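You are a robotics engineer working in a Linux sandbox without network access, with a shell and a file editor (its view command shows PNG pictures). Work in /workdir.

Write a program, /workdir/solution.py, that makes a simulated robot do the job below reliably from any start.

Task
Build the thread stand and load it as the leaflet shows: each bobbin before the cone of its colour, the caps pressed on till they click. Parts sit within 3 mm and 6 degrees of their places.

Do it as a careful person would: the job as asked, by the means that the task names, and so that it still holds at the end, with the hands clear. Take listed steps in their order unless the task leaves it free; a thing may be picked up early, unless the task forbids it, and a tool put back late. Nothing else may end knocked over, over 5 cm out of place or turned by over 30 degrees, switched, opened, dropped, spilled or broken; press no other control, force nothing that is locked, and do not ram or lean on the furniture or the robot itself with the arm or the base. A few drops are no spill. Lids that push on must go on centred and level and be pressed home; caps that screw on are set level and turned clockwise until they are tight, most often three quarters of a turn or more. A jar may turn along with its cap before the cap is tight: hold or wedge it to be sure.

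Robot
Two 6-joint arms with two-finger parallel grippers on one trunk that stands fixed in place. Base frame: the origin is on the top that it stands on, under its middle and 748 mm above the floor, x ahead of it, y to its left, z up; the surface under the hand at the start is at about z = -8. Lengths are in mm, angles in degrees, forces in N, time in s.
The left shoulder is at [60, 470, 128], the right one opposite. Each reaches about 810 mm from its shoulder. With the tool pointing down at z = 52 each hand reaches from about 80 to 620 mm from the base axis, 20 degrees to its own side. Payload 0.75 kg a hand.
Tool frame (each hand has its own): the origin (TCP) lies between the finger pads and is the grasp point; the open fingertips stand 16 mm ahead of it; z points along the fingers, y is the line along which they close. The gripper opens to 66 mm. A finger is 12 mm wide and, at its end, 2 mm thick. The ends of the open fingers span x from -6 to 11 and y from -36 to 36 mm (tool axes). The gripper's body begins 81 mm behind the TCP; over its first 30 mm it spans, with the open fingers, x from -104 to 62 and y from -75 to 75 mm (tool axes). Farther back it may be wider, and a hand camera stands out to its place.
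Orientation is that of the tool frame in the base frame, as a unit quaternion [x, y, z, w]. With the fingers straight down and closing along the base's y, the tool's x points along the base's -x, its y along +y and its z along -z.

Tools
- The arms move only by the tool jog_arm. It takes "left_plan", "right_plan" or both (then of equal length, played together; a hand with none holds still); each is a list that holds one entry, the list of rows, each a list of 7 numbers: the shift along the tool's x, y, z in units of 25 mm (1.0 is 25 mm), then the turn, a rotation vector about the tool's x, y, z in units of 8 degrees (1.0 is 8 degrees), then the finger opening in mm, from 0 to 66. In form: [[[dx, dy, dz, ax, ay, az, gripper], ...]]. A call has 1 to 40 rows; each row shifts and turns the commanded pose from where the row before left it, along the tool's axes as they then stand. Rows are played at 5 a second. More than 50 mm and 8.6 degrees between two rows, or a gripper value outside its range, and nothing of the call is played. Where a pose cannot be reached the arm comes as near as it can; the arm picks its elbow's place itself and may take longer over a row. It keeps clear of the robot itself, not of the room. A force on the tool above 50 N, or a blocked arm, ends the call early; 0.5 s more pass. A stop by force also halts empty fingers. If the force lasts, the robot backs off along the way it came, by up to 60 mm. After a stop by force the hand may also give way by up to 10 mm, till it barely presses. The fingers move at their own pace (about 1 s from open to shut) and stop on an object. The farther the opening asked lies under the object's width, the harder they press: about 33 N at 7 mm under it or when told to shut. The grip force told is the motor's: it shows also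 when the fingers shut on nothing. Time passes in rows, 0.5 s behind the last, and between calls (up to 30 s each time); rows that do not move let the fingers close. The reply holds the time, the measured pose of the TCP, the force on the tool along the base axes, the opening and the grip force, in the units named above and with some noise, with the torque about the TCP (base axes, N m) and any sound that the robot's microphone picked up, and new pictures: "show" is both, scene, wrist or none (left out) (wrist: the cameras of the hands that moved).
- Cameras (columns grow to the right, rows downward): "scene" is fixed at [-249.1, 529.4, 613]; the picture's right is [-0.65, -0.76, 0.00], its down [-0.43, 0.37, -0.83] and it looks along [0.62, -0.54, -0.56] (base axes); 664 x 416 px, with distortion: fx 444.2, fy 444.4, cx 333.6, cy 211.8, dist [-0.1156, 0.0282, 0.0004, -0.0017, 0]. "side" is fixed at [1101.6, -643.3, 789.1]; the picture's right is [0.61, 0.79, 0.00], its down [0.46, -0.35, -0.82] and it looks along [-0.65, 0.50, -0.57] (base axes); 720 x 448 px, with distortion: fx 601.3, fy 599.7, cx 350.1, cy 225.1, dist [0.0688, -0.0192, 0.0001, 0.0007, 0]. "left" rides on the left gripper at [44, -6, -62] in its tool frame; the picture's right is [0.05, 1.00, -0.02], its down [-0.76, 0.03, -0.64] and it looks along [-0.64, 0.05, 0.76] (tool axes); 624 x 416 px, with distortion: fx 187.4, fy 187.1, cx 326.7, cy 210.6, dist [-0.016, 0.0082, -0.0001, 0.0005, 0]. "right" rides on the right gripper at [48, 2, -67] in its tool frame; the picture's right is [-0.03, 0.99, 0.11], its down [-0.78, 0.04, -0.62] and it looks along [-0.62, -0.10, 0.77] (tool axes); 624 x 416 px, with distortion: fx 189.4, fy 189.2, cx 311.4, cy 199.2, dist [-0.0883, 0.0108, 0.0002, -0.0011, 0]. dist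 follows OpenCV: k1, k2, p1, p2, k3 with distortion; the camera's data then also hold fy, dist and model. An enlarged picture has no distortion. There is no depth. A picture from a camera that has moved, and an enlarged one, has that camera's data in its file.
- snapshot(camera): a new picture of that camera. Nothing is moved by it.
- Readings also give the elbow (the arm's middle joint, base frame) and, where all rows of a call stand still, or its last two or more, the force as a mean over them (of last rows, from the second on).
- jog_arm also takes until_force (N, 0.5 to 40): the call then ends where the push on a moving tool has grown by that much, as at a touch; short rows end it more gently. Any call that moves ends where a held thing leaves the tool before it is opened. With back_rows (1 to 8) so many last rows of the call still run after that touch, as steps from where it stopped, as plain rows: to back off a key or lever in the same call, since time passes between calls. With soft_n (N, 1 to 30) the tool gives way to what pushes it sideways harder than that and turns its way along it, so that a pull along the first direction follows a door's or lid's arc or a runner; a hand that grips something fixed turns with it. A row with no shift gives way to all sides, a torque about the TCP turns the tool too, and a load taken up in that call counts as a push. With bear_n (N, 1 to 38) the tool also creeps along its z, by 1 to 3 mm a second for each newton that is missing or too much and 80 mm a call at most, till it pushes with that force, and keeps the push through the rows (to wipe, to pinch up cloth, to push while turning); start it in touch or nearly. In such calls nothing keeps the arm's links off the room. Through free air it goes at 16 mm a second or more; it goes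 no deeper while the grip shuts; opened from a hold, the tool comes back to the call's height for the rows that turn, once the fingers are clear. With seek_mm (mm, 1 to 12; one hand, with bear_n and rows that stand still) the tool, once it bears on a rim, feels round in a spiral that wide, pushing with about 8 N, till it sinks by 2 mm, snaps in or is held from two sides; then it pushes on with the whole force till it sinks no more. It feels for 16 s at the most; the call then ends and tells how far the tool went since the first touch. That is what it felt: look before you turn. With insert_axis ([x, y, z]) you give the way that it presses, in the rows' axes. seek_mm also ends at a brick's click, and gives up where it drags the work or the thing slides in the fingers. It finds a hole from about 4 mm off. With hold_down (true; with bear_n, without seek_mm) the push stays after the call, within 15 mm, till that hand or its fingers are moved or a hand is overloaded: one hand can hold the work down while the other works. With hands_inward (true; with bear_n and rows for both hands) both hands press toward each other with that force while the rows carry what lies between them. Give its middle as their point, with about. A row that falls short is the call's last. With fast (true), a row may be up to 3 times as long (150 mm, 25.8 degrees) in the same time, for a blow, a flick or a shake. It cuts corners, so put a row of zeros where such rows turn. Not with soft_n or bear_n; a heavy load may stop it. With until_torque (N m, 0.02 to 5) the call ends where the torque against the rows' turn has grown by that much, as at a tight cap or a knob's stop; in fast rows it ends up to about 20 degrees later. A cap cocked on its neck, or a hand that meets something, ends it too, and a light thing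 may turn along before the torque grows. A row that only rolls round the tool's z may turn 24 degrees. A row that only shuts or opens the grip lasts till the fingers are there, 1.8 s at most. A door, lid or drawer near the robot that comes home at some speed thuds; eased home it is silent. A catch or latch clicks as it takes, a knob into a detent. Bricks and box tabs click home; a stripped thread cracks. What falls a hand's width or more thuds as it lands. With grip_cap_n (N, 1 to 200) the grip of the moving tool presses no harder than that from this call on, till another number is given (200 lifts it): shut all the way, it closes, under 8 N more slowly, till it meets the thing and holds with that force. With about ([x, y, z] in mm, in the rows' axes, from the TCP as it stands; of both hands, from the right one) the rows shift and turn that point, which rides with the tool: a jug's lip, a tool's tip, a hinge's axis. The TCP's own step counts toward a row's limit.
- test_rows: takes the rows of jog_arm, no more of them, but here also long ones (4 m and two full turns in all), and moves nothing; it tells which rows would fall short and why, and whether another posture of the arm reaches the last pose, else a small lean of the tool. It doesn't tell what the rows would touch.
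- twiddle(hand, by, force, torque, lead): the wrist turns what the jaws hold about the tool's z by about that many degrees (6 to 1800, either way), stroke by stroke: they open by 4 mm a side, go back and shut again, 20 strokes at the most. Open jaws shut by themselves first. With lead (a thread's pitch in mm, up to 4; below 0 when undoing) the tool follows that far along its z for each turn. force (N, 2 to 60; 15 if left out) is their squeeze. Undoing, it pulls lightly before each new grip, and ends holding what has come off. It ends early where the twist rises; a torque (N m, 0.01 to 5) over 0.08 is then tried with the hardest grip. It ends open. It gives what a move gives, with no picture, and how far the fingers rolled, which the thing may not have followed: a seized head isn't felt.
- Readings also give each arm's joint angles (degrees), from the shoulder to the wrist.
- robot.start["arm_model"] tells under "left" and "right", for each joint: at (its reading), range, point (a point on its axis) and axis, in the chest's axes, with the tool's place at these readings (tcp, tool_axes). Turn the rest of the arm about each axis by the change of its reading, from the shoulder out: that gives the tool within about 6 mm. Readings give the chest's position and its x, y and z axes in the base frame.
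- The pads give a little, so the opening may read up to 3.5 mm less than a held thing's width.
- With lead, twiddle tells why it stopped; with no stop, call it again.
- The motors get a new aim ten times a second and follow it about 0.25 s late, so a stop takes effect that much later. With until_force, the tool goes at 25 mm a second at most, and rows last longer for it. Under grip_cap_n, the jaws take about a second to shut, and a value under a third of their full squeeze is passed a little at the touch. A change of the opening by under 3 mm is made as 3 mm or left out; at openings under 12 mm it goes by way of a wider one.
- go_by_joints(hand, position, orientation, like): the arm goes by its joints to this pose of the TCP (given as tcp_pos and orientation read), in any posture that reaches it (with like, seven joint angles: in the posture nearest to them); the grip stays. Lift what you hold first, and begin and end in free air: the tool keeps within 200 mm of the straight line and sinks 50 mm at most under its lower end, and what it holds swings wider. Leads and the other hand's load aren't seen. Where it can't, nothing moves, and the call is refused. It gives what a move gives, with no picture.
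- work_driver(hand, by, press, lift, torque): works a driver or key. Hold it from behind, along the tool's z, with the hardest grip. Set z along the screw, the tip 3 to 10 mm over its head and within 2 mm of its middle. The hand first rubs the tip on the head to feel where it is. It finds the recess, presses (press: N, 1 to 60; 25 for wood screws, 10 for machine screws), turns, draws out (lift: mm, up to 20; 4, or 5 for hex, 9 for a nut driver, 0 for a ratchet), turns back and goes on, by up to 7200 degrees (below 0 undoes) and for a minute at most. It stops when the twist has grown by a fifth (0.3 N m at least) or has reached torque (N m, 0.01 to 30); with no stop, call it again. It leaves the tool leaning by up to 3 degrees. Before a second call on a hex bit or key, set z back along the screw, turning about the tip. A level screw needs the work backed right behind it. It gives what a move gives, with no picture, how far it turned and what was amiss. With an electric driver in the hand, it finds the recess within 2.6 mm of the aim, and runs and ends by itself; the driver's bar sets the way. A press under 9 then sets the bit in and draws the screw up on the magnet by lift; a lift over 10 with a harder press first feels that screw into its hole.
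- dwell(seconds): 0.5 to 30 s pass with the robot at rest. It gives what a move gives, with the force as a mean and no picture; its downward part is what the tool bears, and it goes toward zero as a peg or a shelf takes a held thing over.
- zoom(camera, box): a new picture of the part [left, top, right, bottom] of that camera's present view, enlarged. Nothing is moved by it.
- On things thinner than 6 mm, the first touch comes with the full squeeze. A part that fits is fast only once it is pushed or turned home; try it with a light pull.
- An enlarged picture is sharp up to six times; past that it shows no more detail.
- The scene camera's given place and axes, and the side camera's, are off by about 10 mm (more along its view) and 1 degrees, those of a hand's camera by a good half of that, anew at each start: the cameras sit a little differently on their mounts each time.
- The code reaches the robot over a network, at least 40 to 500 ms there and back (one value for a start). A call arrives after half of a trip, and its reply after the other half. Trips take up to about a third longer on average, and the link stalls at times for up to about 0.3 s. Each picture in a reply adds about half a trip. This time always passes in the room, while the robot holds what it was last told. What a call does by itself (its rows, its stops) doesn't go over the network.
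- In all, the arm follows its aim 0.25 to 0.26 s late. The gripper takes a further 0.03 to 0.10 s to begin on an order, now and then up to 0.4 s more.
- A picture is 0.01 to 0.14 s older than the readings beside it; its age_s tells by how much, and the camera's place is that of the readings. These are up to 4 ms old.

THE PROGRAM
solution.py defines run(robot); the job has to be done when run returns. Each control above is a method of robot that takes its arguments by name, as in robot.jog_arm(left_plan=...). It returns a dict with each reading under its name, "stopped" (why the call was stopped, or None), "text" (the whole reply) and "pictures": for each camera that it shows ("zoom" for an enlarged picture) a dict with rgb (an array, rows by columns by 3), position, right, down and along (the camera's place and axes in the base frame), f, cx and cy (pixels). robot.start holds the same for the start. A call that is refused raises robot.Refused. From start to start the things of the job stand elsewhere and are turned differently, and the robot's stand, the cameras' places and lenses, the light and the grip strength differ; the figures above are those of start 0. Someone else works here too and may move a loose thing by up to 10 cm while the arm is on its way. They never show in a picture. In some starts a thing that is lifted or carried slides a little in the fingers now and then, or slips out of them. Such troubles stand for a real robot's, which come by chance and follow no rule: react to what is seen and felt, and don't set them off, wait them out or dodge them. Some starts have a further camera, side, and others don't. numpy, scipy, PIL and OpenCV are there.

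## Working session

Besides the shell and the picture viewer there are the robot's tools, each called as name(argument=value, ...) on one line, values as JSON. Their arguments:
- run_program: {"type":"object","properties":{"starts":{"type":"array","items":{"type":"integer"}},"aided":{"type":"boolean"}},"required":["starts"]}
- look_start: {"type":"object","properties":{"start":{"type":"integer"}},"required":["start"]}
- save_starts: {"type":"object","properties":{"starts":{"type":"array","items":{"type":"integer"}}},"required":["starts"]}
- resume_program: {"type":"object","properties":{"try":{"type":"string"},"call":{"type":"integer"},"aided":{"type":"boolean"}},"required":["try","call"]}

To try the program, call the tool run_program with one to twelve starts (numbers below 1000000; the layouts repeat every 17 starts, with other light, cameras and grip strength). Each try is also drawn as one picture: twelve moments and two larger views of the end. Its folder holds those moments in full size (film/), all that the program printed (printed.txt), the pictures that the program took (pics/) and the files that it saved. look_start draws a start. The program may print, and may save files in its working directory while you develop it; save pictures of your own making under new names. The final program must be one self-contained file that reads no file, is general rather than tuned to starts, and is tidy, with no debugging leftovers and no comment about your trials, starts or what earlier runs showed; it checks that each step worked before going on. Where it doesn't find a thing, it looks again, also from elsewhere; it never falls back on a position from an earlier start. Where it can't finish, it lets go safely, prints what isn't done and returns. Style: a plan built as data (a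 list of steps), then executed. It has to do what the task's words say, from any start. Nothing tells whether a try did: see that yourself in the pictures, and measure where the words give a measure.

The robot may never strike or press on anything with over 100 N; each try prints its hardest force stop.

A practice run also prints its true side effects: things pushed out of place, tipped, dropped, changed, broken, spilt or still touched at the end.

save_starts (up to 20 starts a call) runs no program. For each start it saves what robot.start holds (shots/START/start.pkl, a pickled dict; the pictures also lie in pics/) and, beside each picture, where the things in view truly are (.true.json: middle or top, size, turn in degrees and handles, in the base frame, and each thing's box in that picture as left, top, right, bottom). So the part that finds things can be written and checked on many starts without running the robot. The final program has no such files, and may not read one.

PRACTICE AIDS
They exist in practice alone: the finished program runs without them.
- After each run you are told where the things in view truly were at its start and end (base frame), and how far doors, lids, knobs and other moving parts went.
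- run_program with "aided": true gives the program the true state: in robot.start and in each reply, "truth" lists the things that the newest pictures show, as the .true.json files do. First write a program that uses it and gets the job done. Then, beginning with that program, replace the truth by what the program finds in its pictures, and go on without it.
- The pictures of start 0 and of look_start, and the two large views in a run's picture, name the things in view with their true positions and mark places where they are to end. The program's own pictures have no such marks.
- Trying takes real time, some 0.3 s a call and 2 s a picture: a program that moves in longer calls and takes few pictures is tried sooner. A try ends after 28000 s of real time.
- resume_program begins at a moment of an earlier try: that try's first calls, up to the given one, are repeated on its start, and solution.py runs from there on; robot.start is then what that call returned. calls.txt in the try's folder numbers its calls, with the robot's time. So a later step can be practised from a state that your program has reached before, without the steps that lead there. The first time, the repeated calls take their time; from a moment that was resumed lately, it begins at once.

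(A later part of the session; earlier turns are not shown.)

```bash
cd /workdir; ls; ls runs | tail -20; wc -l src/*
```

```text
dev
o.txt
pics
runs
shots
solution.py
src
start0
view
033_start221
033_start222
033_start223
033_start224
034_start205
034_start210
034_start215
034_start216
034_start219
034_start221
034_start223
034_start224
035_start205
035_start210
035_start216
035_start219
035_start221
035_start223
036_start221
037_start216
    19 src/00_head.py
   321 src/10_geometry.py
   250 src/20_vision.py
   366 src/30_arm.py
   212 src/40_scene.py
   302 src/50_planner.py
   223 src/55_lookout.py
   505 src/60_job.py
  2198 total
```

```bash
cd /workdir; cat src/50_planner.py
```

```text
# ---------------------------------------------------------------------------------- planning

# How each kind of part is gripped: its width, the heights on it that will do, how far ahead of
# the TCP the pads take it, and the tool's best tilt and its heading against it.
Hold = namedtuple("Hold", "width heights ahead tilt heading", defaults=[0])
HOLDS = {
    "bobbin": Hold(20.5, (6, 11), 12, 5),
    "pin": Hold(12, (76, 58, 44, 33, 88), 6, 10),
    "cone": Hold(36, (40, 50, 25, 14), 6, 15),
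    "cap": Hold(26, (9, 14), 9, 5),
    "mast": Hold(14, (58, 70, 40), 8, 35),
    "bar": Hold(18, (7,), 11, 5, 90),
}
Transfer = namedtuple("Transfer", "cost arm grasp pick opening")     # at an opening of 0 the part is dragged
Way = namedtuple("Way", "part transfer rest")       # rest is the pose to leave the part in; None for its seat


def pointing(place, heading, tilt):
    """A tool pose: fingers down, then tilted toward the heading with the camera underneath."""
    return shift(*place) @ turn("z", heading) @ turn("y", 180 - tilt)


def grasps(part, start, goal):
    """The ways to grip a part between two poses, as (cost, the tool's pose in the part's frame)."""
    hold, shape = HOLDS[part.kind], part.shape
    begins_upright, ends_upright = (abs(pose[2, 2]) > 0.8 for pose in (start, goal))
    flip, widest = 180 * (start[2, 2] < -0.8), 95 if begins_upright or ends_upright else 145
    tilts = [np.copysign(abs(flip - abs(tilt)), tilt) for tilt in range(-widest, widest + 1, 10)]
    for (rank, height), tilt in itertools.product(enumerate(hold.heights), tilts):
        grasp = pointing(height * shape.scale * UP, hold.heading, tilt) @ shift(-3.5, 0, -hold.ahead)
        floors = [(resting(shape, 0 * UP, flip, 0), 3)] * int(begins_upright or ends_upright)
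        if not (begins_upright and ends_upright):
            floors.append((resting(shape, 0 * UP, shape.lying, 0) @ turn("z", 180 * (tilt < 0)), 7))
        for floor, most in floors:      # the fingertips are raised clear of what the part rests on
            lowest = carry(floor @ grasp, list(FINGER.values()))[:, 2].min()
            grasp = shift(*np.clip(2 - lowest, 0, most) * floor[2, :3]) @ grasp
        askew = tilt - hold.tilt if goal[2, 2] > 0.8 else abs(tilt) - (180 if ends_upright else 90)
        yield (0.3 if shape.height > 30 else 1) * rank + (askew / 45) ** 2, grasp


def stand_off(shape, grasp):
    """The step back, in the tool's frame, that takes the open fingers clear of a part."""
    return shift(z=-np.clip(26 - carry(inv(grasp), shape.corners)[:, 2].min(), 32, 60))


@cache
def hand(opening):
    """Points on the hand, in the tool's frame."""
    def box(xs, ys, zs):
        points = lattice(*(np.linspace(a, b, 2 + int(abs(b - a) / 18)) for a, b in (xs, ys, zs)))
        return points[((points == points.min(0)) | (points == points.max(0))).any(1)]

    finger = [line(FINGER[a], FINGER[b], 12)[:, :3] for a, b in (
        ("tip_near", "knee_in"), ("tip_out", "knee_out"), ("tip_far", "root_far"), ("tip_far", "root_out"))]
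    finger = np.vstack([*finger, *FINGER.values(), box((-27, 22), (7, 26), (-62, -46))]) + [0, opening / 2, 0]
    return np.vstack([finger, finger * [1, -1, 1], box((-22, 22), (-75, 75), (-100, -64)),
                      box((-38, 30), (-30, 30), (-235, -110)), box((-108, -45), (-24, 24), (-150, -103)),
                      box((36, 62), (-17, 17), (-82, -56))])


def risk(points, room, bodies):
    """For each body, 0 if all points have the room that they want and 1 at a touch; summed."""
    total, low, high = 0.0, points.min(0) - room.max(), points.max(0) + room.max()
    for body in bodies:
        least, most = body.bounds
        if (least > high).any() or (most < low).any():
            continue
        wanted = room + 3 * (not body.shape.broad)
        near = np.maximum(least - points, points - most).max(1) < wanted
        if near.any():
            total += max(1 - (body.clearance(points[near]) / wanted[near]).min(), 0) ** 2
    return total


def hand_risk(tools, opening, bodies, extra=0.0):
    """The risk for the hand at all these poses; its tips want less room than its body."""
    points = hand(round(opening))
    room = extra + np.clip(3.4 - 0.12 * points[:, 2], 1.5, 13)
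    return risk(np.vstack([carry(tool, points) for tool in tools]), np.tile(room, len(tools)), bodies)


def load_risk(tools, load, bodies, room):
    """The risk for a body that the hand holds at all these poses."""
    points = np.vstack([carry(tool @ load.pose, load.shape.points[::2]) for tool in tools])
    return risk(points, np.full(len(points), room), bodies)


def strain(arm, tools):
    """How awkward the worst of these poses is for the arm; infinite if one is out of reach."""
    worst = 0.0
    for tool in tools:
        joints = arm.posture(tool)
        if joints is None:
            return np.inf
        cramped = np.maximum(1 - np.abs(joints[:, None] - arm.limits).min(1) / 24, 0)
        worst = max(worst, 3 * cramped @ cramped + (joints[3] / 100) ** 2 + (joints[5] / 170) ** 2)
    return worst


def lopsided(tool):
    """The cost of having one finger much lower than the other."""
    return 8 * max(abs(tool[2, 1]) - 0.25, 0)


def likeness(tool, other):
    """How alike two grips are: 1 if they are the same, 0 if they are well apart or crosswise."""
    return max(1 - norm(abs(tool - other)[:3, 3] / 30 + np.cross(tool[:3, 1], other[:3, 1]) ** 2), 0)


def cheapest(options, surcharge, limit=np.inf):
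    """The cheapest (cost, option) once the slow surcharge(option, leeway) is added to each cost."""
    best = (limit, None)
    for cost, option in sorted(options, key=first):
        if cost >= best[0]:
            break
        extra, result = surcharge(option, best[0] - cost)
        if cost + extra < best[0]:
            best = (cost + extra, result)
    return best if best[1] is not None else (np.inf, None)


def price(danger, bearable=1.0):
    return 6 * danger / bearable if danger < bearable else np.inf


def spins(shape, pose):
    """The poses that are as good as this one for a part, being turned about its axis."""
    if not isinstance(shape, Lathe):
        return [pose, pose @ turn("z", 180)]
    if abs(pose[2, 2]) > 0.8:
        return [pose @ turn("z", spin) for spin in range(0, 360, 12)]
    ends = [pose] + [end_for_end(shape, pose)] * shape.reversible
    return [end @ turn("z", bearing(end[2]) + side + spin)
            for end in ends for spin in (0, 12, -12, 35, -35) for side in (0, 180)]


class Planner:
    """Chooses grips and routes that are within reach and touch nothing."""

    def __init__(self, scene, arms, bearable=1.0):
        self.scene, self.arms = scene, arms
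        self.bearable = bearable    # the risk that a pick may have; above 1, the fingers may graze things

    def stooping(self, tool):
        """The cost of bringing the hand's body low beside the tray, where other things lie about."""
        tray, body = self.scene.fixture("tray"), carry(tool, [(62, 0, -56), (-108, 0, -103)])
        heights = body[:, 2] - tray.middle[2]
        beside = tray.clearance(body - heights[:, None] * UP) > 0
        return (beside * np.maximum(55 - heights, 0) ** 2).sum() / 400

    def way_out(self, body):
        """The shifts that take a body up; what lies under the leaflet is drawn out sideways first."""
        points, leaflet_body = carry(body.pose, body.shape.points), self.scene.leaflet
        depth, sideways = -leaflet_body.clearance(points + 5 * UP).min(), leaflet_body.pose[:3, 1]
        pull = (depth > 0) * (depth + 20) * sideways * np.sign((body.middle - leaflet_body.middle) @ sideways)
        return [shift(*pull + z * UP) for z in (5, 30)]

    def picking(self, arm, part, pose, grasp, limit=np.inf):
        """The best (cost, (tool pose, opening)) for taking the part from this pose."""
        bodies, back, width = self.scene.obstacles(part), stand_off(part.shape, grasp), HOLDS[part.kind].width
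        tools = [spun @ grasp for spun in spins(part.shape, pose)]
        lift = self.way_out(Body(part.shape, pose))[-1]
        options = [(strain(arm, [tool, tool @ back, lift @ tool]) + self.stooping(tool) + lopsided(tool)
                    + sum(likeness(tool, tried) for tried in part.tried), tool) for tool in tools]

        def surcharge(tool, leeway_left):
            way = [tool, tool @ shift(z=back[2, 3] / 2), tool @ back, lift @ tool]

            def opened(opening, _):
                risks = [hand_risk([tool], closing, bodies) for closing in np.arange(width, opening, 5)]
                return price(max(hand_risk(way, opening, bodies), *risks), self.bearable), (tool, opening)

            if price(hand_risk([tool], width, bodies), self.bearable) >= leeway_left:
                return np.inf, None
            return cheapest([(0, width + 20), (0.5, width + 10), (2, width + 5)], opened, leeway_left)

        return cheapest(options, surcharge, limit)

    def placing(self, arm, part, pose, depth, grasp, limit=np.inf):
        """The best (cost, tool pose) for lowering the part to this pose from depth above it."""
        bodies, back = self.scene.obstacles(part), stand_off(part.shape, grasp)
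        tools = [spun @ grasp for spun in spins(part.shape, pose)]
        options = [(strain(arm, [shift(z=depth + 15) @ tool, tool, tool @ back]) + lopsided(tool), tool)
                   for tool in tools]

        def surcharge(tool, _):
            way = [tool, tool @ shift(z=back[2, 3] / 2), tool @ back]
            way += [shift(z=z) @ tool for z in np.arange(15, depth + 30, 20)]
            return price(hand_risk(way, HOLDS[part.kind].width + 10, bodies)), tool

        return cheapest(options, surcharge, limit)

    def transfer(self, part, start, goal, depth, limit=12.0):
        """The best way for one hand to take the part from start to goal, or None."""
        def surcharge(option, leeway_left):
            arm, grasp = option
            taking, pick = self.picking(arm, part, start, grasp, leeway_left)
            if pick is None:
                return np.inf, None
            putting, _ = self.placing(arm, part, goal, depth, grasp, leeway_left - taking)
            return taking + putting, (arm, grasp, *pick)

        able = [arm for arm in self.arms
                if max(norm(pose[:3, 3] - arm.shoulder) for pose in (start, goal)) < arm.links.sum()]
        # To be lined up, the part's foot and the seat under it have to be in the camera's view.
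        options = [(cost + 6 * (depth > 0 and not arm.sees(carry(inv(grasp), -20 * UP))), (arm, grasp))
                   for cost, grasp in grasps(part, start, goal) for arm in able]
        cost, best = cheapest(options, surcharge, limit)
        return best and Transfer(cost, *best)

    def rests(self, part, near):
        """Poses in which the part could be put down on the tray, as (cost, pose), roomy and near first."""
        scene, shape = self.scene, part.shape
        spots = scene.scale * lattice(spread(110, 20) - 20, spread(340, 20), [-PLATE])
        spots = carry(scene.calibration.tray(), spots)
        others = [*scene.blockers(part), scene.fixture("rim"), *scene.trunk]
        room = np.min([body.clearance(spots + 3 * UP) for body in others], 0)
        costs = norm(spots - near, axis=1) / 300 + (np.maximum(70 - room, 0) / 30) ** 2
        leans = [(0, 0)] + [(shape.lying, yaw) for yaw in range(0, 360, 45)] * isinstance(shape, Lathe)
        leans += [(180, 0)] * bool(part.pose is not None and part.pose[2, 2] < -0.8)
        for _ in range(3):
            best = costs.argmin()
            for lean, yaw in leans:
                pose = resting(shape, spots[best], lean, yaw)
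                points = carry(pose, shape.points)
                unsteady = (lean == 0) == (part.kind in ("pin", "mast"))
                if risk(points, np.full(len(points), 6.0), others) == 0:
                    yield costs[best] + 3 * unsteady, pose
            costs[norm(spots - spots[best], axis=1) < 70] = np.inf

    def relay(self, part, goal, depth, limit):
        """A way to a rest from which the part can be gripped better for its goal; or None."""
        def surcharge(rest, leeway_left):
            onward = self.transfer(part, rest, goal, depth, min(leeway_left, 8))
            righting = rest[2, 2] - part.pose[2, 2] > 0.5
            later = onward.cost if onward else 8 if righting else np.inf
            transfer = self.transfer(part, part.pose, rest, 0, leeway_left - later)
            return (transfer.cost + later, Way(part, transfer, rest)) if transfer else (np.inf, None)

        return cheapest(self.rests(part, goal[:3, 3]), surcharge, limit)[1]

    def clear_away(self, part, near):
        """A way for the part to a free rest near a place; or None."""
        def surcharge(rest, leeway_left):
            transfer = self.transfer(part, part.pose, rest, 0, leeway_left)
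            return (transfer.cost, Way(part, transfer, rest)) if transfer else (np.inf, None)

        return cheapest(self.rests(part, near), surcharge, 20)[1]

    def drag_away(self, part):
        """A way to drag the part to more room, with shut fingers on its top; or None."""
        scene, body, bodies = self.scene, part.body, self.scene.obstacles(part)
        walls = [*scene.blockers(part), scene.fixture("rim"), *scene.trunk]
        points = carry(part.pose, part.shape.points)
        moves = ring(45, 0, 12)[:, :3]
        if part.kind == "bar":      # crosswise, which also tips it off its side
            moves = np.outer([45, -45], unit(np.cross(part.pose[:3, 1], UP)))
        move = max(moves, key=lambda move: sum(min(wall.clearance(points + share * move).min(), 20)
                                               for wall in walls for share in (0.3, 0.6, 1)))
        options = []
        for rank, behind in enumerate((0.3, 0, -0.3) if isinstance(part.shape, Lathe) else [0]):
            column = body.middle - behind * HOLDS[part.kind].width * unit(move) + lattice([0], [0], range(60))
            top = column[np.argmax(body.clearance(column) > 0)]
            for heading, tilt in itertools.product(range(0, 360, 20), spread(45, 15)):
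                tool = pointing(top, heading, tilt) @ shift(*-TIP)
                way = [tool, tool @ shift(z=-40), shift(*move) @ tool, shift(*move + 30 * UP) @ tool]
                options += [(rank + (tilt / 30) ** 2 + strain(arm, way), (arm, way)) for arm in self.arms]

        def surcharge(option, _):
            arm, way = option
            return price(hand_risk(way, 0, bodies)), (arm, inv(part.pose) @ way[0], way[0], 0)

        cost, best = cheapest(options, surcharge)
        return best and Way(part, Transfer(cost, *best), shift(*move) @ part.pose)

    @staticmethod
    def raised(arm, tool, height):
        """The posture for the tool lifted to a height, and drawn in as far as its reach needs."""
        lift = max(height - tool[2, 3], 0)
        inward = unit((arm.shoulder - tool[:3, 3]) * [1, 1, 0])
        postures = (arm.posture(shift(*lift * (UP + pull * inward)) @ tool) for pull in (0, 0.3, 0.6, 1, -0.5))
        return next((joints for joints in postures if joints is not None), None)

    def route(self, arm, goal, load=None):
        """Postures that lead to the goal over the lowest clear way; load is a body in the hand."""
        end, bodies = arm.posture(goal), self.scene.obstacles()
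        if end is None:
            raise Trouble("the place is out of reach")

        def surcharge(height, _):
            way = [arm.joints, self.raised(arm, arm.tool(), height), self.raised(arm, goal, height), end]
            way = [joints for joints in way if joints is not None]
            tools = [arm.tool(joints) for a, b in zip(way, way[1:])
                     for joints in np.linspace(a, b, 2 + int(np.abs(b - a) @ [0.5, 0.4, 0.3, 0.1, 0.1, 0.1]))]
            across = [arm.tool(joints) for joints in np.linspace(way[1], way[-2], 30)]
            danger = hand_risk(tools, arm.opening, bodies) + hand_risk(across, arm.opening, bodies, 14)
            if load:
                danger += load_risk(tools, load, bodies, 5) + load_risk(across, load, bodies, 24)
            return 10 * danger, way[1:]

        lowest = min(arm.tool()[2, 3], goal[2, 3])
        return cheapest([(lift / 150, lowest + lift) for lift in range(0, 260, 25)], surcharge)[1]
```

```bash
cd /workdir; cat src/60_job.py
```

```text
# --------------------------------------------------------------------------------------- job

# A step seats one part: its foot's place on the stand, how far it slides home, the hardest push (N)
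# to give it, and the body that it goes on or into, with that body's place.
Step = namedtuple("Step", "kind colour seat depth push target target_place")
TRIES = 9       # for each step


def build_plan(colours):
    """The leaflet's steps, for the stations' colours from left to right."""
    stations, light, firm, origin = list(zip(colours, PITCH)), 10, 30, (0, 0, 0)
    mast = (SOCKET_X, 0, SOCKET - 20)
    return [
        *(Step("bobbin", colour, (PEG_X, y, 0), 14, light, "peg", (PEG_X, y, 0)) for colour, y in stations),
        *(Step("pin", "grey", (HOLE_X, y, -14), 14, firm, "stand", origin) for y in PITCH[::-1]),
        *(Step("cone", colour, (HOLE_X, y, 4), 80, light, "pin", (HOLE_X, y, -14)) for colour, y in stations),
        *(Step("cap", "grey", (HOLE_X, y, 71), 13, 0, "pin", (HOLE_X, y, -14)) for y in PITCH[::-1]),
        Step("mast", "steel", mast, 20, firm, "socket", origin),
        Step("bar", "teal", (SOCKET_X, 0, SOCKET + 68), 16, firm, "spigot", mast),
    ]


def describe(step):
    station = f" at station {list(PITCH).index(step.seat[1]) + 1}" if step.seat[1] else ""
    return f"the {step.colour} {step.kind}{station}"


def aligned(shape, pose, like):
    """The part's pose, turned about its axis as near to another as its shape allows."""
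    if pose[:3, 2] @ like[:3, 2] < 0 and shape.reversible:
        pose = end_for_end(shape, pose)
    spin = bearing((inv(pose) @ like)[:3, 1]) - 90
    return pose @ turn("z", spin if isinstance(shape, Lathe) else 180 * round(spin / 180))


class Handling:
    """One hand's dealing with one part, from taking it to letting it go."""

    def __init__(self, workshop, part, transfer):
        self.workshop, self.scene, self.calibration = workshop, workshop.scene, workshop.calibration
        self.part, self.arm, self.transfer = part, transfer.arm, transfer
        self.load = Body(part.shape, inv(transfer.grasp))       # the part in the tool's frame
        self.width = HOLDS[part.kind].width * self.scene.scale
        self.unloaded = 0.0     # the upward force that is read with nothing under the hand

    @property
    def held(self):
        return Body(self.part.shape, self.arm.tool() @ self.load.pose)

    def close_in(self, tools, point):
        """Goes through these poses in turn, steering a point of the tool."""
        self.arm.glide(*tools[:2])
        for start, goal in zip(tools[1:], tools[2:]):
            note("      off", (carry(self.arm.tool(), point) - carry(start, point)))
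            self.arm.steer(start, goal, point)

    def approach(self):
        """Brings the fingers to the part after a last look at it. Gives the tool's pose there."""
        arm, part, (_, _, grasp, planned, opening) = self.arm, self.part, self.transfer
        back = stand_off(part.shape, grasp)
        arm.order = opening
        part.tried.append(planned)
        self.workshop.travel(arm, planned @ back)
        sighting = self.scene.examine(part.kind, part.pose, arm.look(around(part.body.corners, 18)), 14, part)
        note("pick", part, arm.name, self.transfer.cost, sighting.support, offset(inv(part.pose) @ sighting.pose)[:3], "tilt", 180 - angle(grasp[:3, 2], UP), grasp[2, 0] < 0)
        twins = [other.body for other in self.scene.parts if other.kind == part.kind and other.seat is not None]
        if sighting.support < part.need or part.colour not in sighting.colours or self.scene.taken(sighting, twins):
            part.need = max(part.need - 0.07, 0.3)
            raise Trouble("it is not where it was seen")
        if sighting.support > 0.53:
            part.pose = sighting.pose
        tool = aligned(part.shape, part.pose, planned @ inv(grasp)) @ grasp
        self.close_in([tool @ shift(z=-gap) for gap in (-back[2, 3] - 4, 15, 6, 0)], PADS)
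        note("  at", offset(inv(tool) @ arm.tool())[:3])
        return tool

    def pick(self):
        """Takes the part and lifts it."""
        arm, part, tool = self.arm, self.part, self.approach()
        arm.grip(0)
        if abs(arm.opening + 1.5 - self.width) > 4.5:
            note("  width", arm.opening, self.width)
            arm.grip(self.transfer.opening)
            arm.glide(tool @ stand_off(part.shape, self.transfer.grasp))
            raise Trouble("the fingers missed it")
        moves, part.pose = self.workshop.planner.way_out(part.body), None
        arm.glide(*(move @ arm.tool() for move in moves))

    def drag(self, rest):
        """Bears lightly on the part with shut fingers and draws it toward this pose."""
        move = (rest - self.part.pose)[:3, 3]
        tool = shift(z=-5) @ self.approach()
        self.arm.glide(tool, shift(*move) @ tool, shift(*move + 35 * UP) @ tool, pace=5)

    def measure(self, picture):
        """Finds the part in the fingers, where it may have slid or swung. Tells if it showed."""
        (shape, pose), tool = self.held, self.arm.tool()
        pads, blockers = tool @ shift(*PADS), self.scene.blockers()
        picture.fingers = Body(fingers(self.arm.opening + 2), picture.fingers.pose)     # the pads give
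        slides, found = lattice(spread(16, 1), [0], spread(16, 1)), []
        for swing in spread(30, 140 / shape.radius):
            swung = pads @ turn("y", swing) @ inv(pads) @ pose
            moves = slides @ tool[:3, :3].T
            scores = scan([picture], Body(shape, swung), moves, 1.1, blockers)
            scores -= 0.003 * (norm(slides, axis=1) + abs(swing))
            found.append((scores.max(), shift(*moves[scores.argmax()]) @ swung))
        starts = [pose] + [start for _, start in sorted(found, key=first, reverse=True)[:5]]
        doubt = leeway(2, 0.5, 2, 0.3 + 20 / shape.radius, 3, 0.3 + 20 / shape.radius)
        matches = [fit(picture, Body(shape, start), pads, doubt, 2.5, blockers) for start in starts]

        def merit(match):
            slip = offset(inv(pads) @ match.pose @ inv(pose) @ pads)
            return match.support + 0.02 * (match is matches[0]) - 0.005 * norm(slip[:3]) - 0.002 * norm(slip[3:])

        best = max(matches, key=merit)
        note("  load", best.support, best.count, offset(inv(pose) @ best.pose))
        if best.support < 0.52:
            return False
        self.load = Body(shape, inv(tool) @ best.pose)
        return True

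    def placing(self, pose, depth):
        """The tool's pose for putting the part there as it is now held; the fingertips may land first."""
        for short in (1, 4, 9, 16):
            _, tool = self.workshop.planner.placing(self.arm, self.part, shift(z=short) @ pose, depth,
                                                    inv(self.load.pose), 4 if short == 1 else np.inf)
            if tool is not None:
                return shift(z=-short) @ tool
        raise Trouble("the hand cannot put it there")

    def beside(self, step, side):
        """The tool's pose for holding the part near its seat, on this side if it can, with both in view."""
        arm, obstacles = self.arm, self.scene.obstacles()
        seat, depth = self.scene.on_stand(step.seat), step.depth * self.scene.scale
        over, mouth = shift(z=depth + 20) @ self.placing(seat, depth), around(carry(seat, depth * UP), 9)

        def awkwardness(step_aside):
            tool, view = over @ shift(*step_aside), arm.full_view
            way = [shift(z=z) @ tool for z in (0, 25, 50)] + [over]
            danger = hand_risk(way, arm.opening, obstacles, 4) + load_risk(way, self.load, obstacles, 8)
            view.pose = tool @ arm.lens_pose()
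            hidden = view.blocked(mouth, [(fingers(arm.opening + 4), tool),
                                          (self.load.shape, tool @ self.load.pose)])
            return (strain(arm, [tool]) + 5 * danger + 1.5 * hidden.mean() + norm(step_aside) / 60
                    - 0.2 * side * np.sign(step_aside[1]) + 0.8 * (step_aside[1] == 0))

        gaps = self.width / 2 + np.array([16, 24])
        return over @ shift(*min(lattice((0, -12), [0, *gaps, *-gaps], [0]), key=awkwardness))

    def line_up(self, step, side):
        """Holds the part beside its seat and measures both. Gives the seat's pose, or None."""
        arm, scene, calibration = self.arm, self.scene, self.calibration
        self.workshop.travel(arm, self.beside(step, side), self.load)
        calibration.loosen_stand(1.5)
        picture, (stand, *others) = arm.look(), scene.blockers()
        stand_seen = any(arm.observe(picture, stand.shape, calibration.stand, reach, 0.7, [self.held, *others])
                         is not None for reach in (4, 12))
        seat = scene.on_stand(step.seat)
        mouth = carry(seat, step.depth * scene.scale * UP)
        near = self.held.corners if step.kind != "bar" else around(self.held.middle, 35)
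        picture = arm.look(np.vstack([around(near, 10), around([mouth, mouth - 20 * UP], 18)]))
        load_seen = self.measure(picture)
        support, move = self.find_target(picture, step, mouth)
        note("  target", support, 0, move, "stand", stand_seen, offset(inv(stand.pose) @ calibration.stand())[[0, 1, 5]])
        if support < (0.5 if stand_seen else 0.6):
            self.workshop.find_stand(arm, self.load)
            return None
        return shift(*move) @ seat if load_seen and angle(self.held.pose[:3, 2], UP) < 8 else None

    def find_target(self, picture, step, mouth):
        """How well the body shows that the part goes on or into, and how far off its mouth is."""
        target = Body(self.scene.shapes[step.target], self.scene.on_stand(step.target_place))
        blockers = [body for body in (self.held, *self.scene.blockers()[1:])
                    if norm(body.middle - target.middle) > 0.5]
        moves, found = lattice(spread(5, 0.5), spread(5, 0.5), [0]), []
        scores = scan([picture], target, moves, 0.6, blockers) - 0.01 * norm(moves, axis=1)
        for move in (0 * UP, moves[scores.argmax()]):
            match = fit(picture, Body(target.shape, shift(*move) @ target.pose), shift(*mouth + move),
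                        leeway(1, 1, 1, 0.3, 0.3, 0.3), 3 - min(norm(move), 1.5), blockers)
            found.append((match.support - 0.08 * move.any(), move + match.step[:3]))
        return max(found, key=first)

    def height(self, point, place):
        """How far a point of the tool is above a place."""
        return carry(self.arm.tool(), point)[2] - place[2]

    def poise(self, point, place):
        """Brings a point of the tool from a little above a place to just over it."""
        arm, forces = self.arm, [self.arm.force[2]]
        for count in range(30):
            gap, miss = self.height(point, place), norm(arm.arc_miss(point, place)[0])
            forces += [arm.force[2]] * bool(gap > 2.5)
            if gap < 1 or gap < 4 and miss < 0.4 + 0.03 * count:
                break
            arm.creep(point, place, np.clip(gap - 3 - min(miss, 2), 0, 4))
        note("    poise", count, gap, arm.arc_miss(point, place)[0], arm.force, max(forces))
        self.unloaded = max(forces)

    @property
    def thrust(self):
        """How hard the hand presses down (N)."""
        return self.arm.force[2] - self.unloaded

    def lower(self, point, place, trim=True):
        """Lowers a point of the tool gently to a place, or till something stops it."""
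        for _ in range(20):
            gap = self.height(point, place)
            if gap < 0 or self.thrust > 3.5:
                break
            self.arm.creep(point, place + (gap - 3) * UP if trim else None, min(gap + 1, 3))

    def press(self, point, place, force, done):
        """Presses a point of the tool on a place, harder up to a force (N) till done; then eases off."""
        arm, rest, resting_thrust = self.arm, self.arm.inverse(self.arm.aim), self.thrust
        for _ in range(12):
            if done() or self.thrust > force - 2:
                break
            arm.creep(point, place, push=min(force - self.thrust, 5))
            note("      push", self.thrust, carry(arm.tool(), point) - place)
        note("   press", force, self.thrust, carry(arm.tool(), point) - place)
        arm.drive([rest], 10)
        arm.creep(point, push=min(1 - resting_thrust, 0))

    def enter(self, seat, depth):
        """Lowers the part into the mouth of its seat and on down. Tells whether it went in."""
        arm, foot, mouth = self.arm, self.load.pose[:3, 3], carry(seat, depth * UP)
        goal = aligned(self.part.shape, seat, self.held.pose) @ inv(self.load.pose)
        sag = np.clip(20 - self.height(foot, mouth), 0, 8)
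        arm.glide(*(shift(z=depth + sag + gap) @ goal for gap in (21, 12)))
        self.poise(foot, mouth)
        for radius in (0, 2, 3.5):
            if radius:
                arm.wiggle(foot, mouth, radius)
            self.lower(foot, mouth - 5.5 * UP, trim=False)
            note("  wiggle" if radius else "  peck", self.held.pose[:3, 3] - mouth, self.thrust, angle(self.held.pose[:3, 2], UP))
            if self.height(foot, mouth) < -5:
                break
        if self.height(foot, mouth) > -2.8:
            arm.glide(shift(z=20) @ arm.tool())
            return False
        if depth > 40:
            self.lower(foot, mouth - 10 * UP)
            arm.glide(shift(z=12) @ goal, pace=6)
        self.lower(foot, seat[:3, 3] - UP)
        return True

    def miss(self, seat):
        """Looks how far the held part is off its seat, sideways and upward."""
        self.measure(self.arm.look(around(self.held.corners, 15)))
        x, y, z = self.held.pose[:3, 3] - seat[:3, 3]
        note("  miss", np.array([x, y, z]), angle(self.held.pose[:3, 2], UP))
        return np.hypot(x, y), z

    def seat(self, step):
        """Puts the held part on its seat, pushes it home and lets go."""
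        arm, depth = self.arm, step.depth * self.scene.scale
        for attempt, (x, y) in enumerate([(0, 0)] * 3 + list(ring(0.9, 0, 5)[[0, 2, 4, 1, 3], :2])):
            seat = self.line_up(step, (-1, 1)[attempt % 2])
            arm.clicked = False
            if seat is None or not self.enter(shift(x, y) @ seat, depth):
                continue
            aside, high = self.miss(seat)
            if arm.clicked or aside < 6 and high < depth - 4:
                break
            arm.glide(shift(z=depth + 15) @ arm.tool())
        else:
            raise Trouble("it does not go onto its seat")
        foot, home = self.load.pose[:3, 3], seat[:3, 3]
        self.press(foot, home, step.push, lambda: self.thrust > step.push / 4 and self.height(foot, home) < 2.2)
        note("  home", self.held.pose[:3, 3] - seat[:3, 3], arm.clicked)
        self.part.seat = self.scene.scaled(*step.seat)
        self.let_go()

    def click_home(self):
        """Presses on the seated cap with shut fingers, if it has not clicked yet. Tells if it has."""
        arm, bodies = self.arm, self.scene.obstacles()
        top = carry(self.calibration.stand() @ self.part.seat, self.part.shape.height * UP)

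        def awkwardness(tool):
            return (strain(arm, [shift(z=30) @ tool]) + price(hand_risk([shift(z=9) @ tool], 0, bodies))
                    + (angle(tool[:3, 2], -UP) / 30) ** 2)

        tool = min((pointing(top, bearing(top - arm.shoulder) + swing, tilt) @ shift(*-TIP)
                    for tilt in range(0, 50, 5) for swing in spread(45, 15)), key=awkwardness)
        for force in (36, 42, 42):
            if arm.clicked:
                break
            self.workshop.travel(arm, shift(z=25) @ tool)
            arm.grip(0)
            with contextlib.suppress(Trouble):      # a stop by force only ends this push
                arm.glide(shift(z=12) @ tool)
                self.poise(TIP, top + 2 * UP)
                self.lower(TIP, top - 4 * UP)
                self.press(TIP, carry(arm.tool(), TIP), force, lambda: arm.clicked)
            arm.glide(shift(z=30) @ tool)
            note("  click_home", force, arm.clicked)
        return arm.clicked

    def put_down(self, rest):
        """Sets the held part down in this pose."""
        tool = self.placing(rest, 0)
        self.workshop.travel(self.arm, shift(z=35) @ tool, self.load)
        self.measure(self.arm.look(around(self.held.corners, 15)))
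        tool = aligned(self.part.shape, rest, self.held.pose) @ inv(self.load.pose)
        self.arm.glide(*(shift(z=gap) @ tool for gap in (28, 14)))
        self.unloaded = self.arm.force[2] + 1
        self.lower(PADS, carry(tool, PADS) - 3 * UP)
        self.arm.creep(PADS, push=min(1 - self.thrust, 0))
        self.part.pose = rest
        self.let_go()

    def release(self):
        """Frees the hand: sets the part down on the tray if it is still held."""
        for _, rest in sorted(self.workshop.planner.rests(self.part, self.held.middle), key=first):
            with contextlib.suppress(Trouble):
                if self.arm.holding:
                    self.put_down(rest)
        if self.arm.order == 0:
            self.arm.grip(self.width + 11)
            self.arm.glide(self.arm.tool() @ shift(z=-30))

    def clings(self):
        """Looks whether the part has gone along with one of the opened fingers."""
        picture, tool = self.arm.look(around(self.held.corners, 15)), self.arm.tool()
        moves = lattice(spread(5, 1), spread(6, 0.5), spread(4, 1))
        scores = scan([picture], self.held, moves @ tool[:3, :3].T, 0.8)
        note("  free", moves[scores.argmax()], scores.max())
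        return abs(moves[scores.argmax(), 1]) > 2.2

    def let_go(self):
        """Opens the fingers, rolls them free of a part that clings to one, and draws back."""
        arm, width = self.arm, self.arm.opening
        arm.grip(width + 9)
        for roll in (16, 24) if self.part.kind in ("bobbin", "cone", "cap") else ():
            if not self.clings():
                break
            arm.grip(width + 5)
            arm.drive([arm.inverse(arm.aim) + [0, 0, 0, 0, 0, way * roll] for way in (1, -1, 0)], 10)
            arm.grip(width + 9)
        arm.grip(width + 13)
        arm.glide(arm.tool() @ stand_off(self.part.shape, inv(self.load.pose)))


class Job(Workshop):
    """Carries out the steps, each until it is seen to have worked."""

    def __init__(self, robot):
        super().__init__(robot)
        self.seated = {}        # the part of each step that is done
        self.handling = None

    def way_for(self, planner, step, parts):
        """The best way for one of the parts to the step's seat, or to a rest on the way there; or None."""
        seat, best, limit = self.scene.on_stand(step.seat), None, 12.0
        for part in sorted(parts, key=lambda part: -part.pose[2, 2]):
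            transfer = planner.transfer(part, part.pose, seat, step.depth, limit)
            if transfer:
                best, limit = Way(part, transfer, None), transfer.cost
        for part in parts if limit > 2 else ():
            if relay := planner.relay(part, seat, step.depth, limit - 0.5 if best else 20):
                return relay
        return best

    def make_room(self, planner, part):
        """A way to a roomier place for the part, or else for a neighbour that hems it in; or None."""
        middle = self.calibration.stand()[:3, 3]
        if way := planner.clear_away(part, middle):
            return way
        gaps = {other: part.body.clearance(other.body.corners).min() for other in self.scene.parts
                if other is not part and other.seat is None and other.pose is not None}
        near = [other for other in sorted(gaps, key=gaps.get) if gaps[other] < 35]
        with self.scene.ignoring(near):
            hemmed_in = near and planner.clear_away(part, middle)
        ways = (planner.clear_away(other, 2 * other.body.middle - part.body.middle) for other in near if hemmed_in)
        return next(filter(None, ways), None)

    def choose(self, step):
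        """The way to take next for a step; grazing grips and dragging come last."""
        parts = [part for part in self.scene.parts if (part.kind, part.colour) == (step.kind, step.colour)
                 and part.seat is None and part.pose is not None]
        if not parts:
            self.search()
            raise Trouble("it is not found")

        def ways():
            for planner in (self.planner, Planner(self.scene, self.arms, bearable=4.0)):
                yield self.way_for(planner, step, parts)
                yield from (self.make_room(planner, part) for part in parts)
            yield from map(self.planner.drag_away, parts)

        if way := next(filter(None, ways()), None):
            return way
        raise Trouble("no hand can bring it")

    def sits(self, part, step, arm=None):
        """Whether the part shows on the step's seat, to this hand as it stands or else from elsewhere."""
        for bias in [None] * bool(arm) + [-25, 25]:
            if bias == -25:
                self.find_stand()
            seat = self.scene.on_stand(step.seat)
            area = around(Body(part.shape, seat).corners, 18)
            if bias:
                arm = self.aim_at(area, step.seat[2] + part.shape.height + 130, bias, 35)
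            sighting = self.scene.judge(part.kind, seat, [arm.look(area)], 5, part)
            miss = offset(inv(seat) @ aligned(part.shape, sighting.pose, seat))
            note("  sits", part, bias, sighting.support, miss)
            if sighting.support > 0.52 and norm(miss[:2]) < 5.5 and max(abs(miss[2]), norm(miss[3:])) < 4.5:
                return True
        return False

    def recover(self, handling, step):
        """After a mishap: frees the hand and finds the part again, which may have fallen on its seat."""
        part, seat = handling.part, self.scene.on_stand(step.seat)
        near = handling.held.middle if part.pose is None else part.body.middle
        part.pose = part.seat = None
        handling.release()
        if part.pose is not None:
            near, part.pose = part.body.middle, None
        elif norm(near[:2] - seat[:2, 3]) < 15 and self.sits(part, step):
            part.pose = self.scene.on_stand(step.seat)
        self.search(near)

    def carry_out(self, step):
        """Makes one try at a step, or brings its part to where the next try can take it."""
        part, transfer, rest = self.choose(step)
        handling = self.handling = Handling(self, part, transfer)
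        try:
            if transfer.opening == 0:
                handling.drag(rest)
                raise Trouble("no grip fitted, so it was dragged clear")
            handling.pick()
            if rest is not None:
                note("  relay", (inv(self.calibration.tray()) @ rest)[:3, 2:].T.ravel())
                handling.put_down(rest)
                return
            handling.seat(step)
            if not self.sits(part, step, transfer.arm):
                raise Trouble("it does not sit on its seat")
            if step.kind == "cap" and not handling.click_home():
                print(f"No click was heard from {describe(step)}, though it was pressed three times.")
        except Trouble as trouble:
            note("TROUBLE", part, trouble)
            self.recover(handling, step)
            raise
        self.seated[step] = part

    def inspect(self):
        """Looks whether the seated parts that show still sit; those that do not count as lost."""
        self.find_stand()
        scene = self.scene
        area = around(np.vstack([scene.blockers()[0].corners,
                                 *(part.body.corners for part in self.seated.values())]), 25)
        picture = self.aim_at(area, 250, 0, 40).look(area)
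        covered = {(step.target, step.target_place) for step in self.seated}
        for step, part in list(self.seated.items()):
            if (step.kind, step.seat) not in covered:
                sighting = scene.judge(part.kind, part.pose, [picture], 4, part)
                note("inspect", part, sighting.support, offset(inv(part.pose) @ sighting.pose))
                if sighting.support < 0.55 and not self.sits(part, step):
                    part.pose = part.seat = None
                    del self.seated[step]

    def work_through(self, plan):
        """Does the steps in their order; one that keeps failing waits for the others of its kind.

        All that is built is looked over after each kind of part and after each mishap.
        """
        tries = dict.fromkeys(plan, 0)
        while left := [step for step in plan if step not in self.seated]:
            step = min((step for step in left if step.kind == left[0].kind), key=lambda step: tries[step] // 3)
            if tries[step] == TRIES:
                raise Trouble(f"{describe(step)} keeps failing")
            tries[step] += 1
            try:
                self.carry_out(step)
                check = all(other in self.seated for other in left if other.kind == step.kind)
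            except Trouble as trouble:
                print(f"Trying again, {describe(step)}: {trouble}")
                check = bool(self.seated)
            if check:
                with contextlib.suppress(Trouble):
                    self.inspect()

    def withdraw(self):
        """Leaves the hands empty and clear of the work."""
        for arm in sorted(self.arms, key=lambda arm: arm is not self.busy):
            with contextlib.suppress(Trouble):
                if arm.holding:
                    self.handling.release()
                self.travel(arm, self.parking(arm))


def run(robot):
    job, plan = Job(robot), None
    try:
        views = job.calibrate()
        plan = build_plan(job.read_leaflet())
        job.take_stock(views)
        job.work_through(plan)
    except Trouble as trouble:
        print("Giving up:", trouble)
    finally:
        job.withdraw()
    undone = [describe(step) for step in plan if step not in job.seated] if plan else ["all of the job"]
    print("Not done: " + "; ".join(undone) if undone else "The stand is built and loaded.")
```

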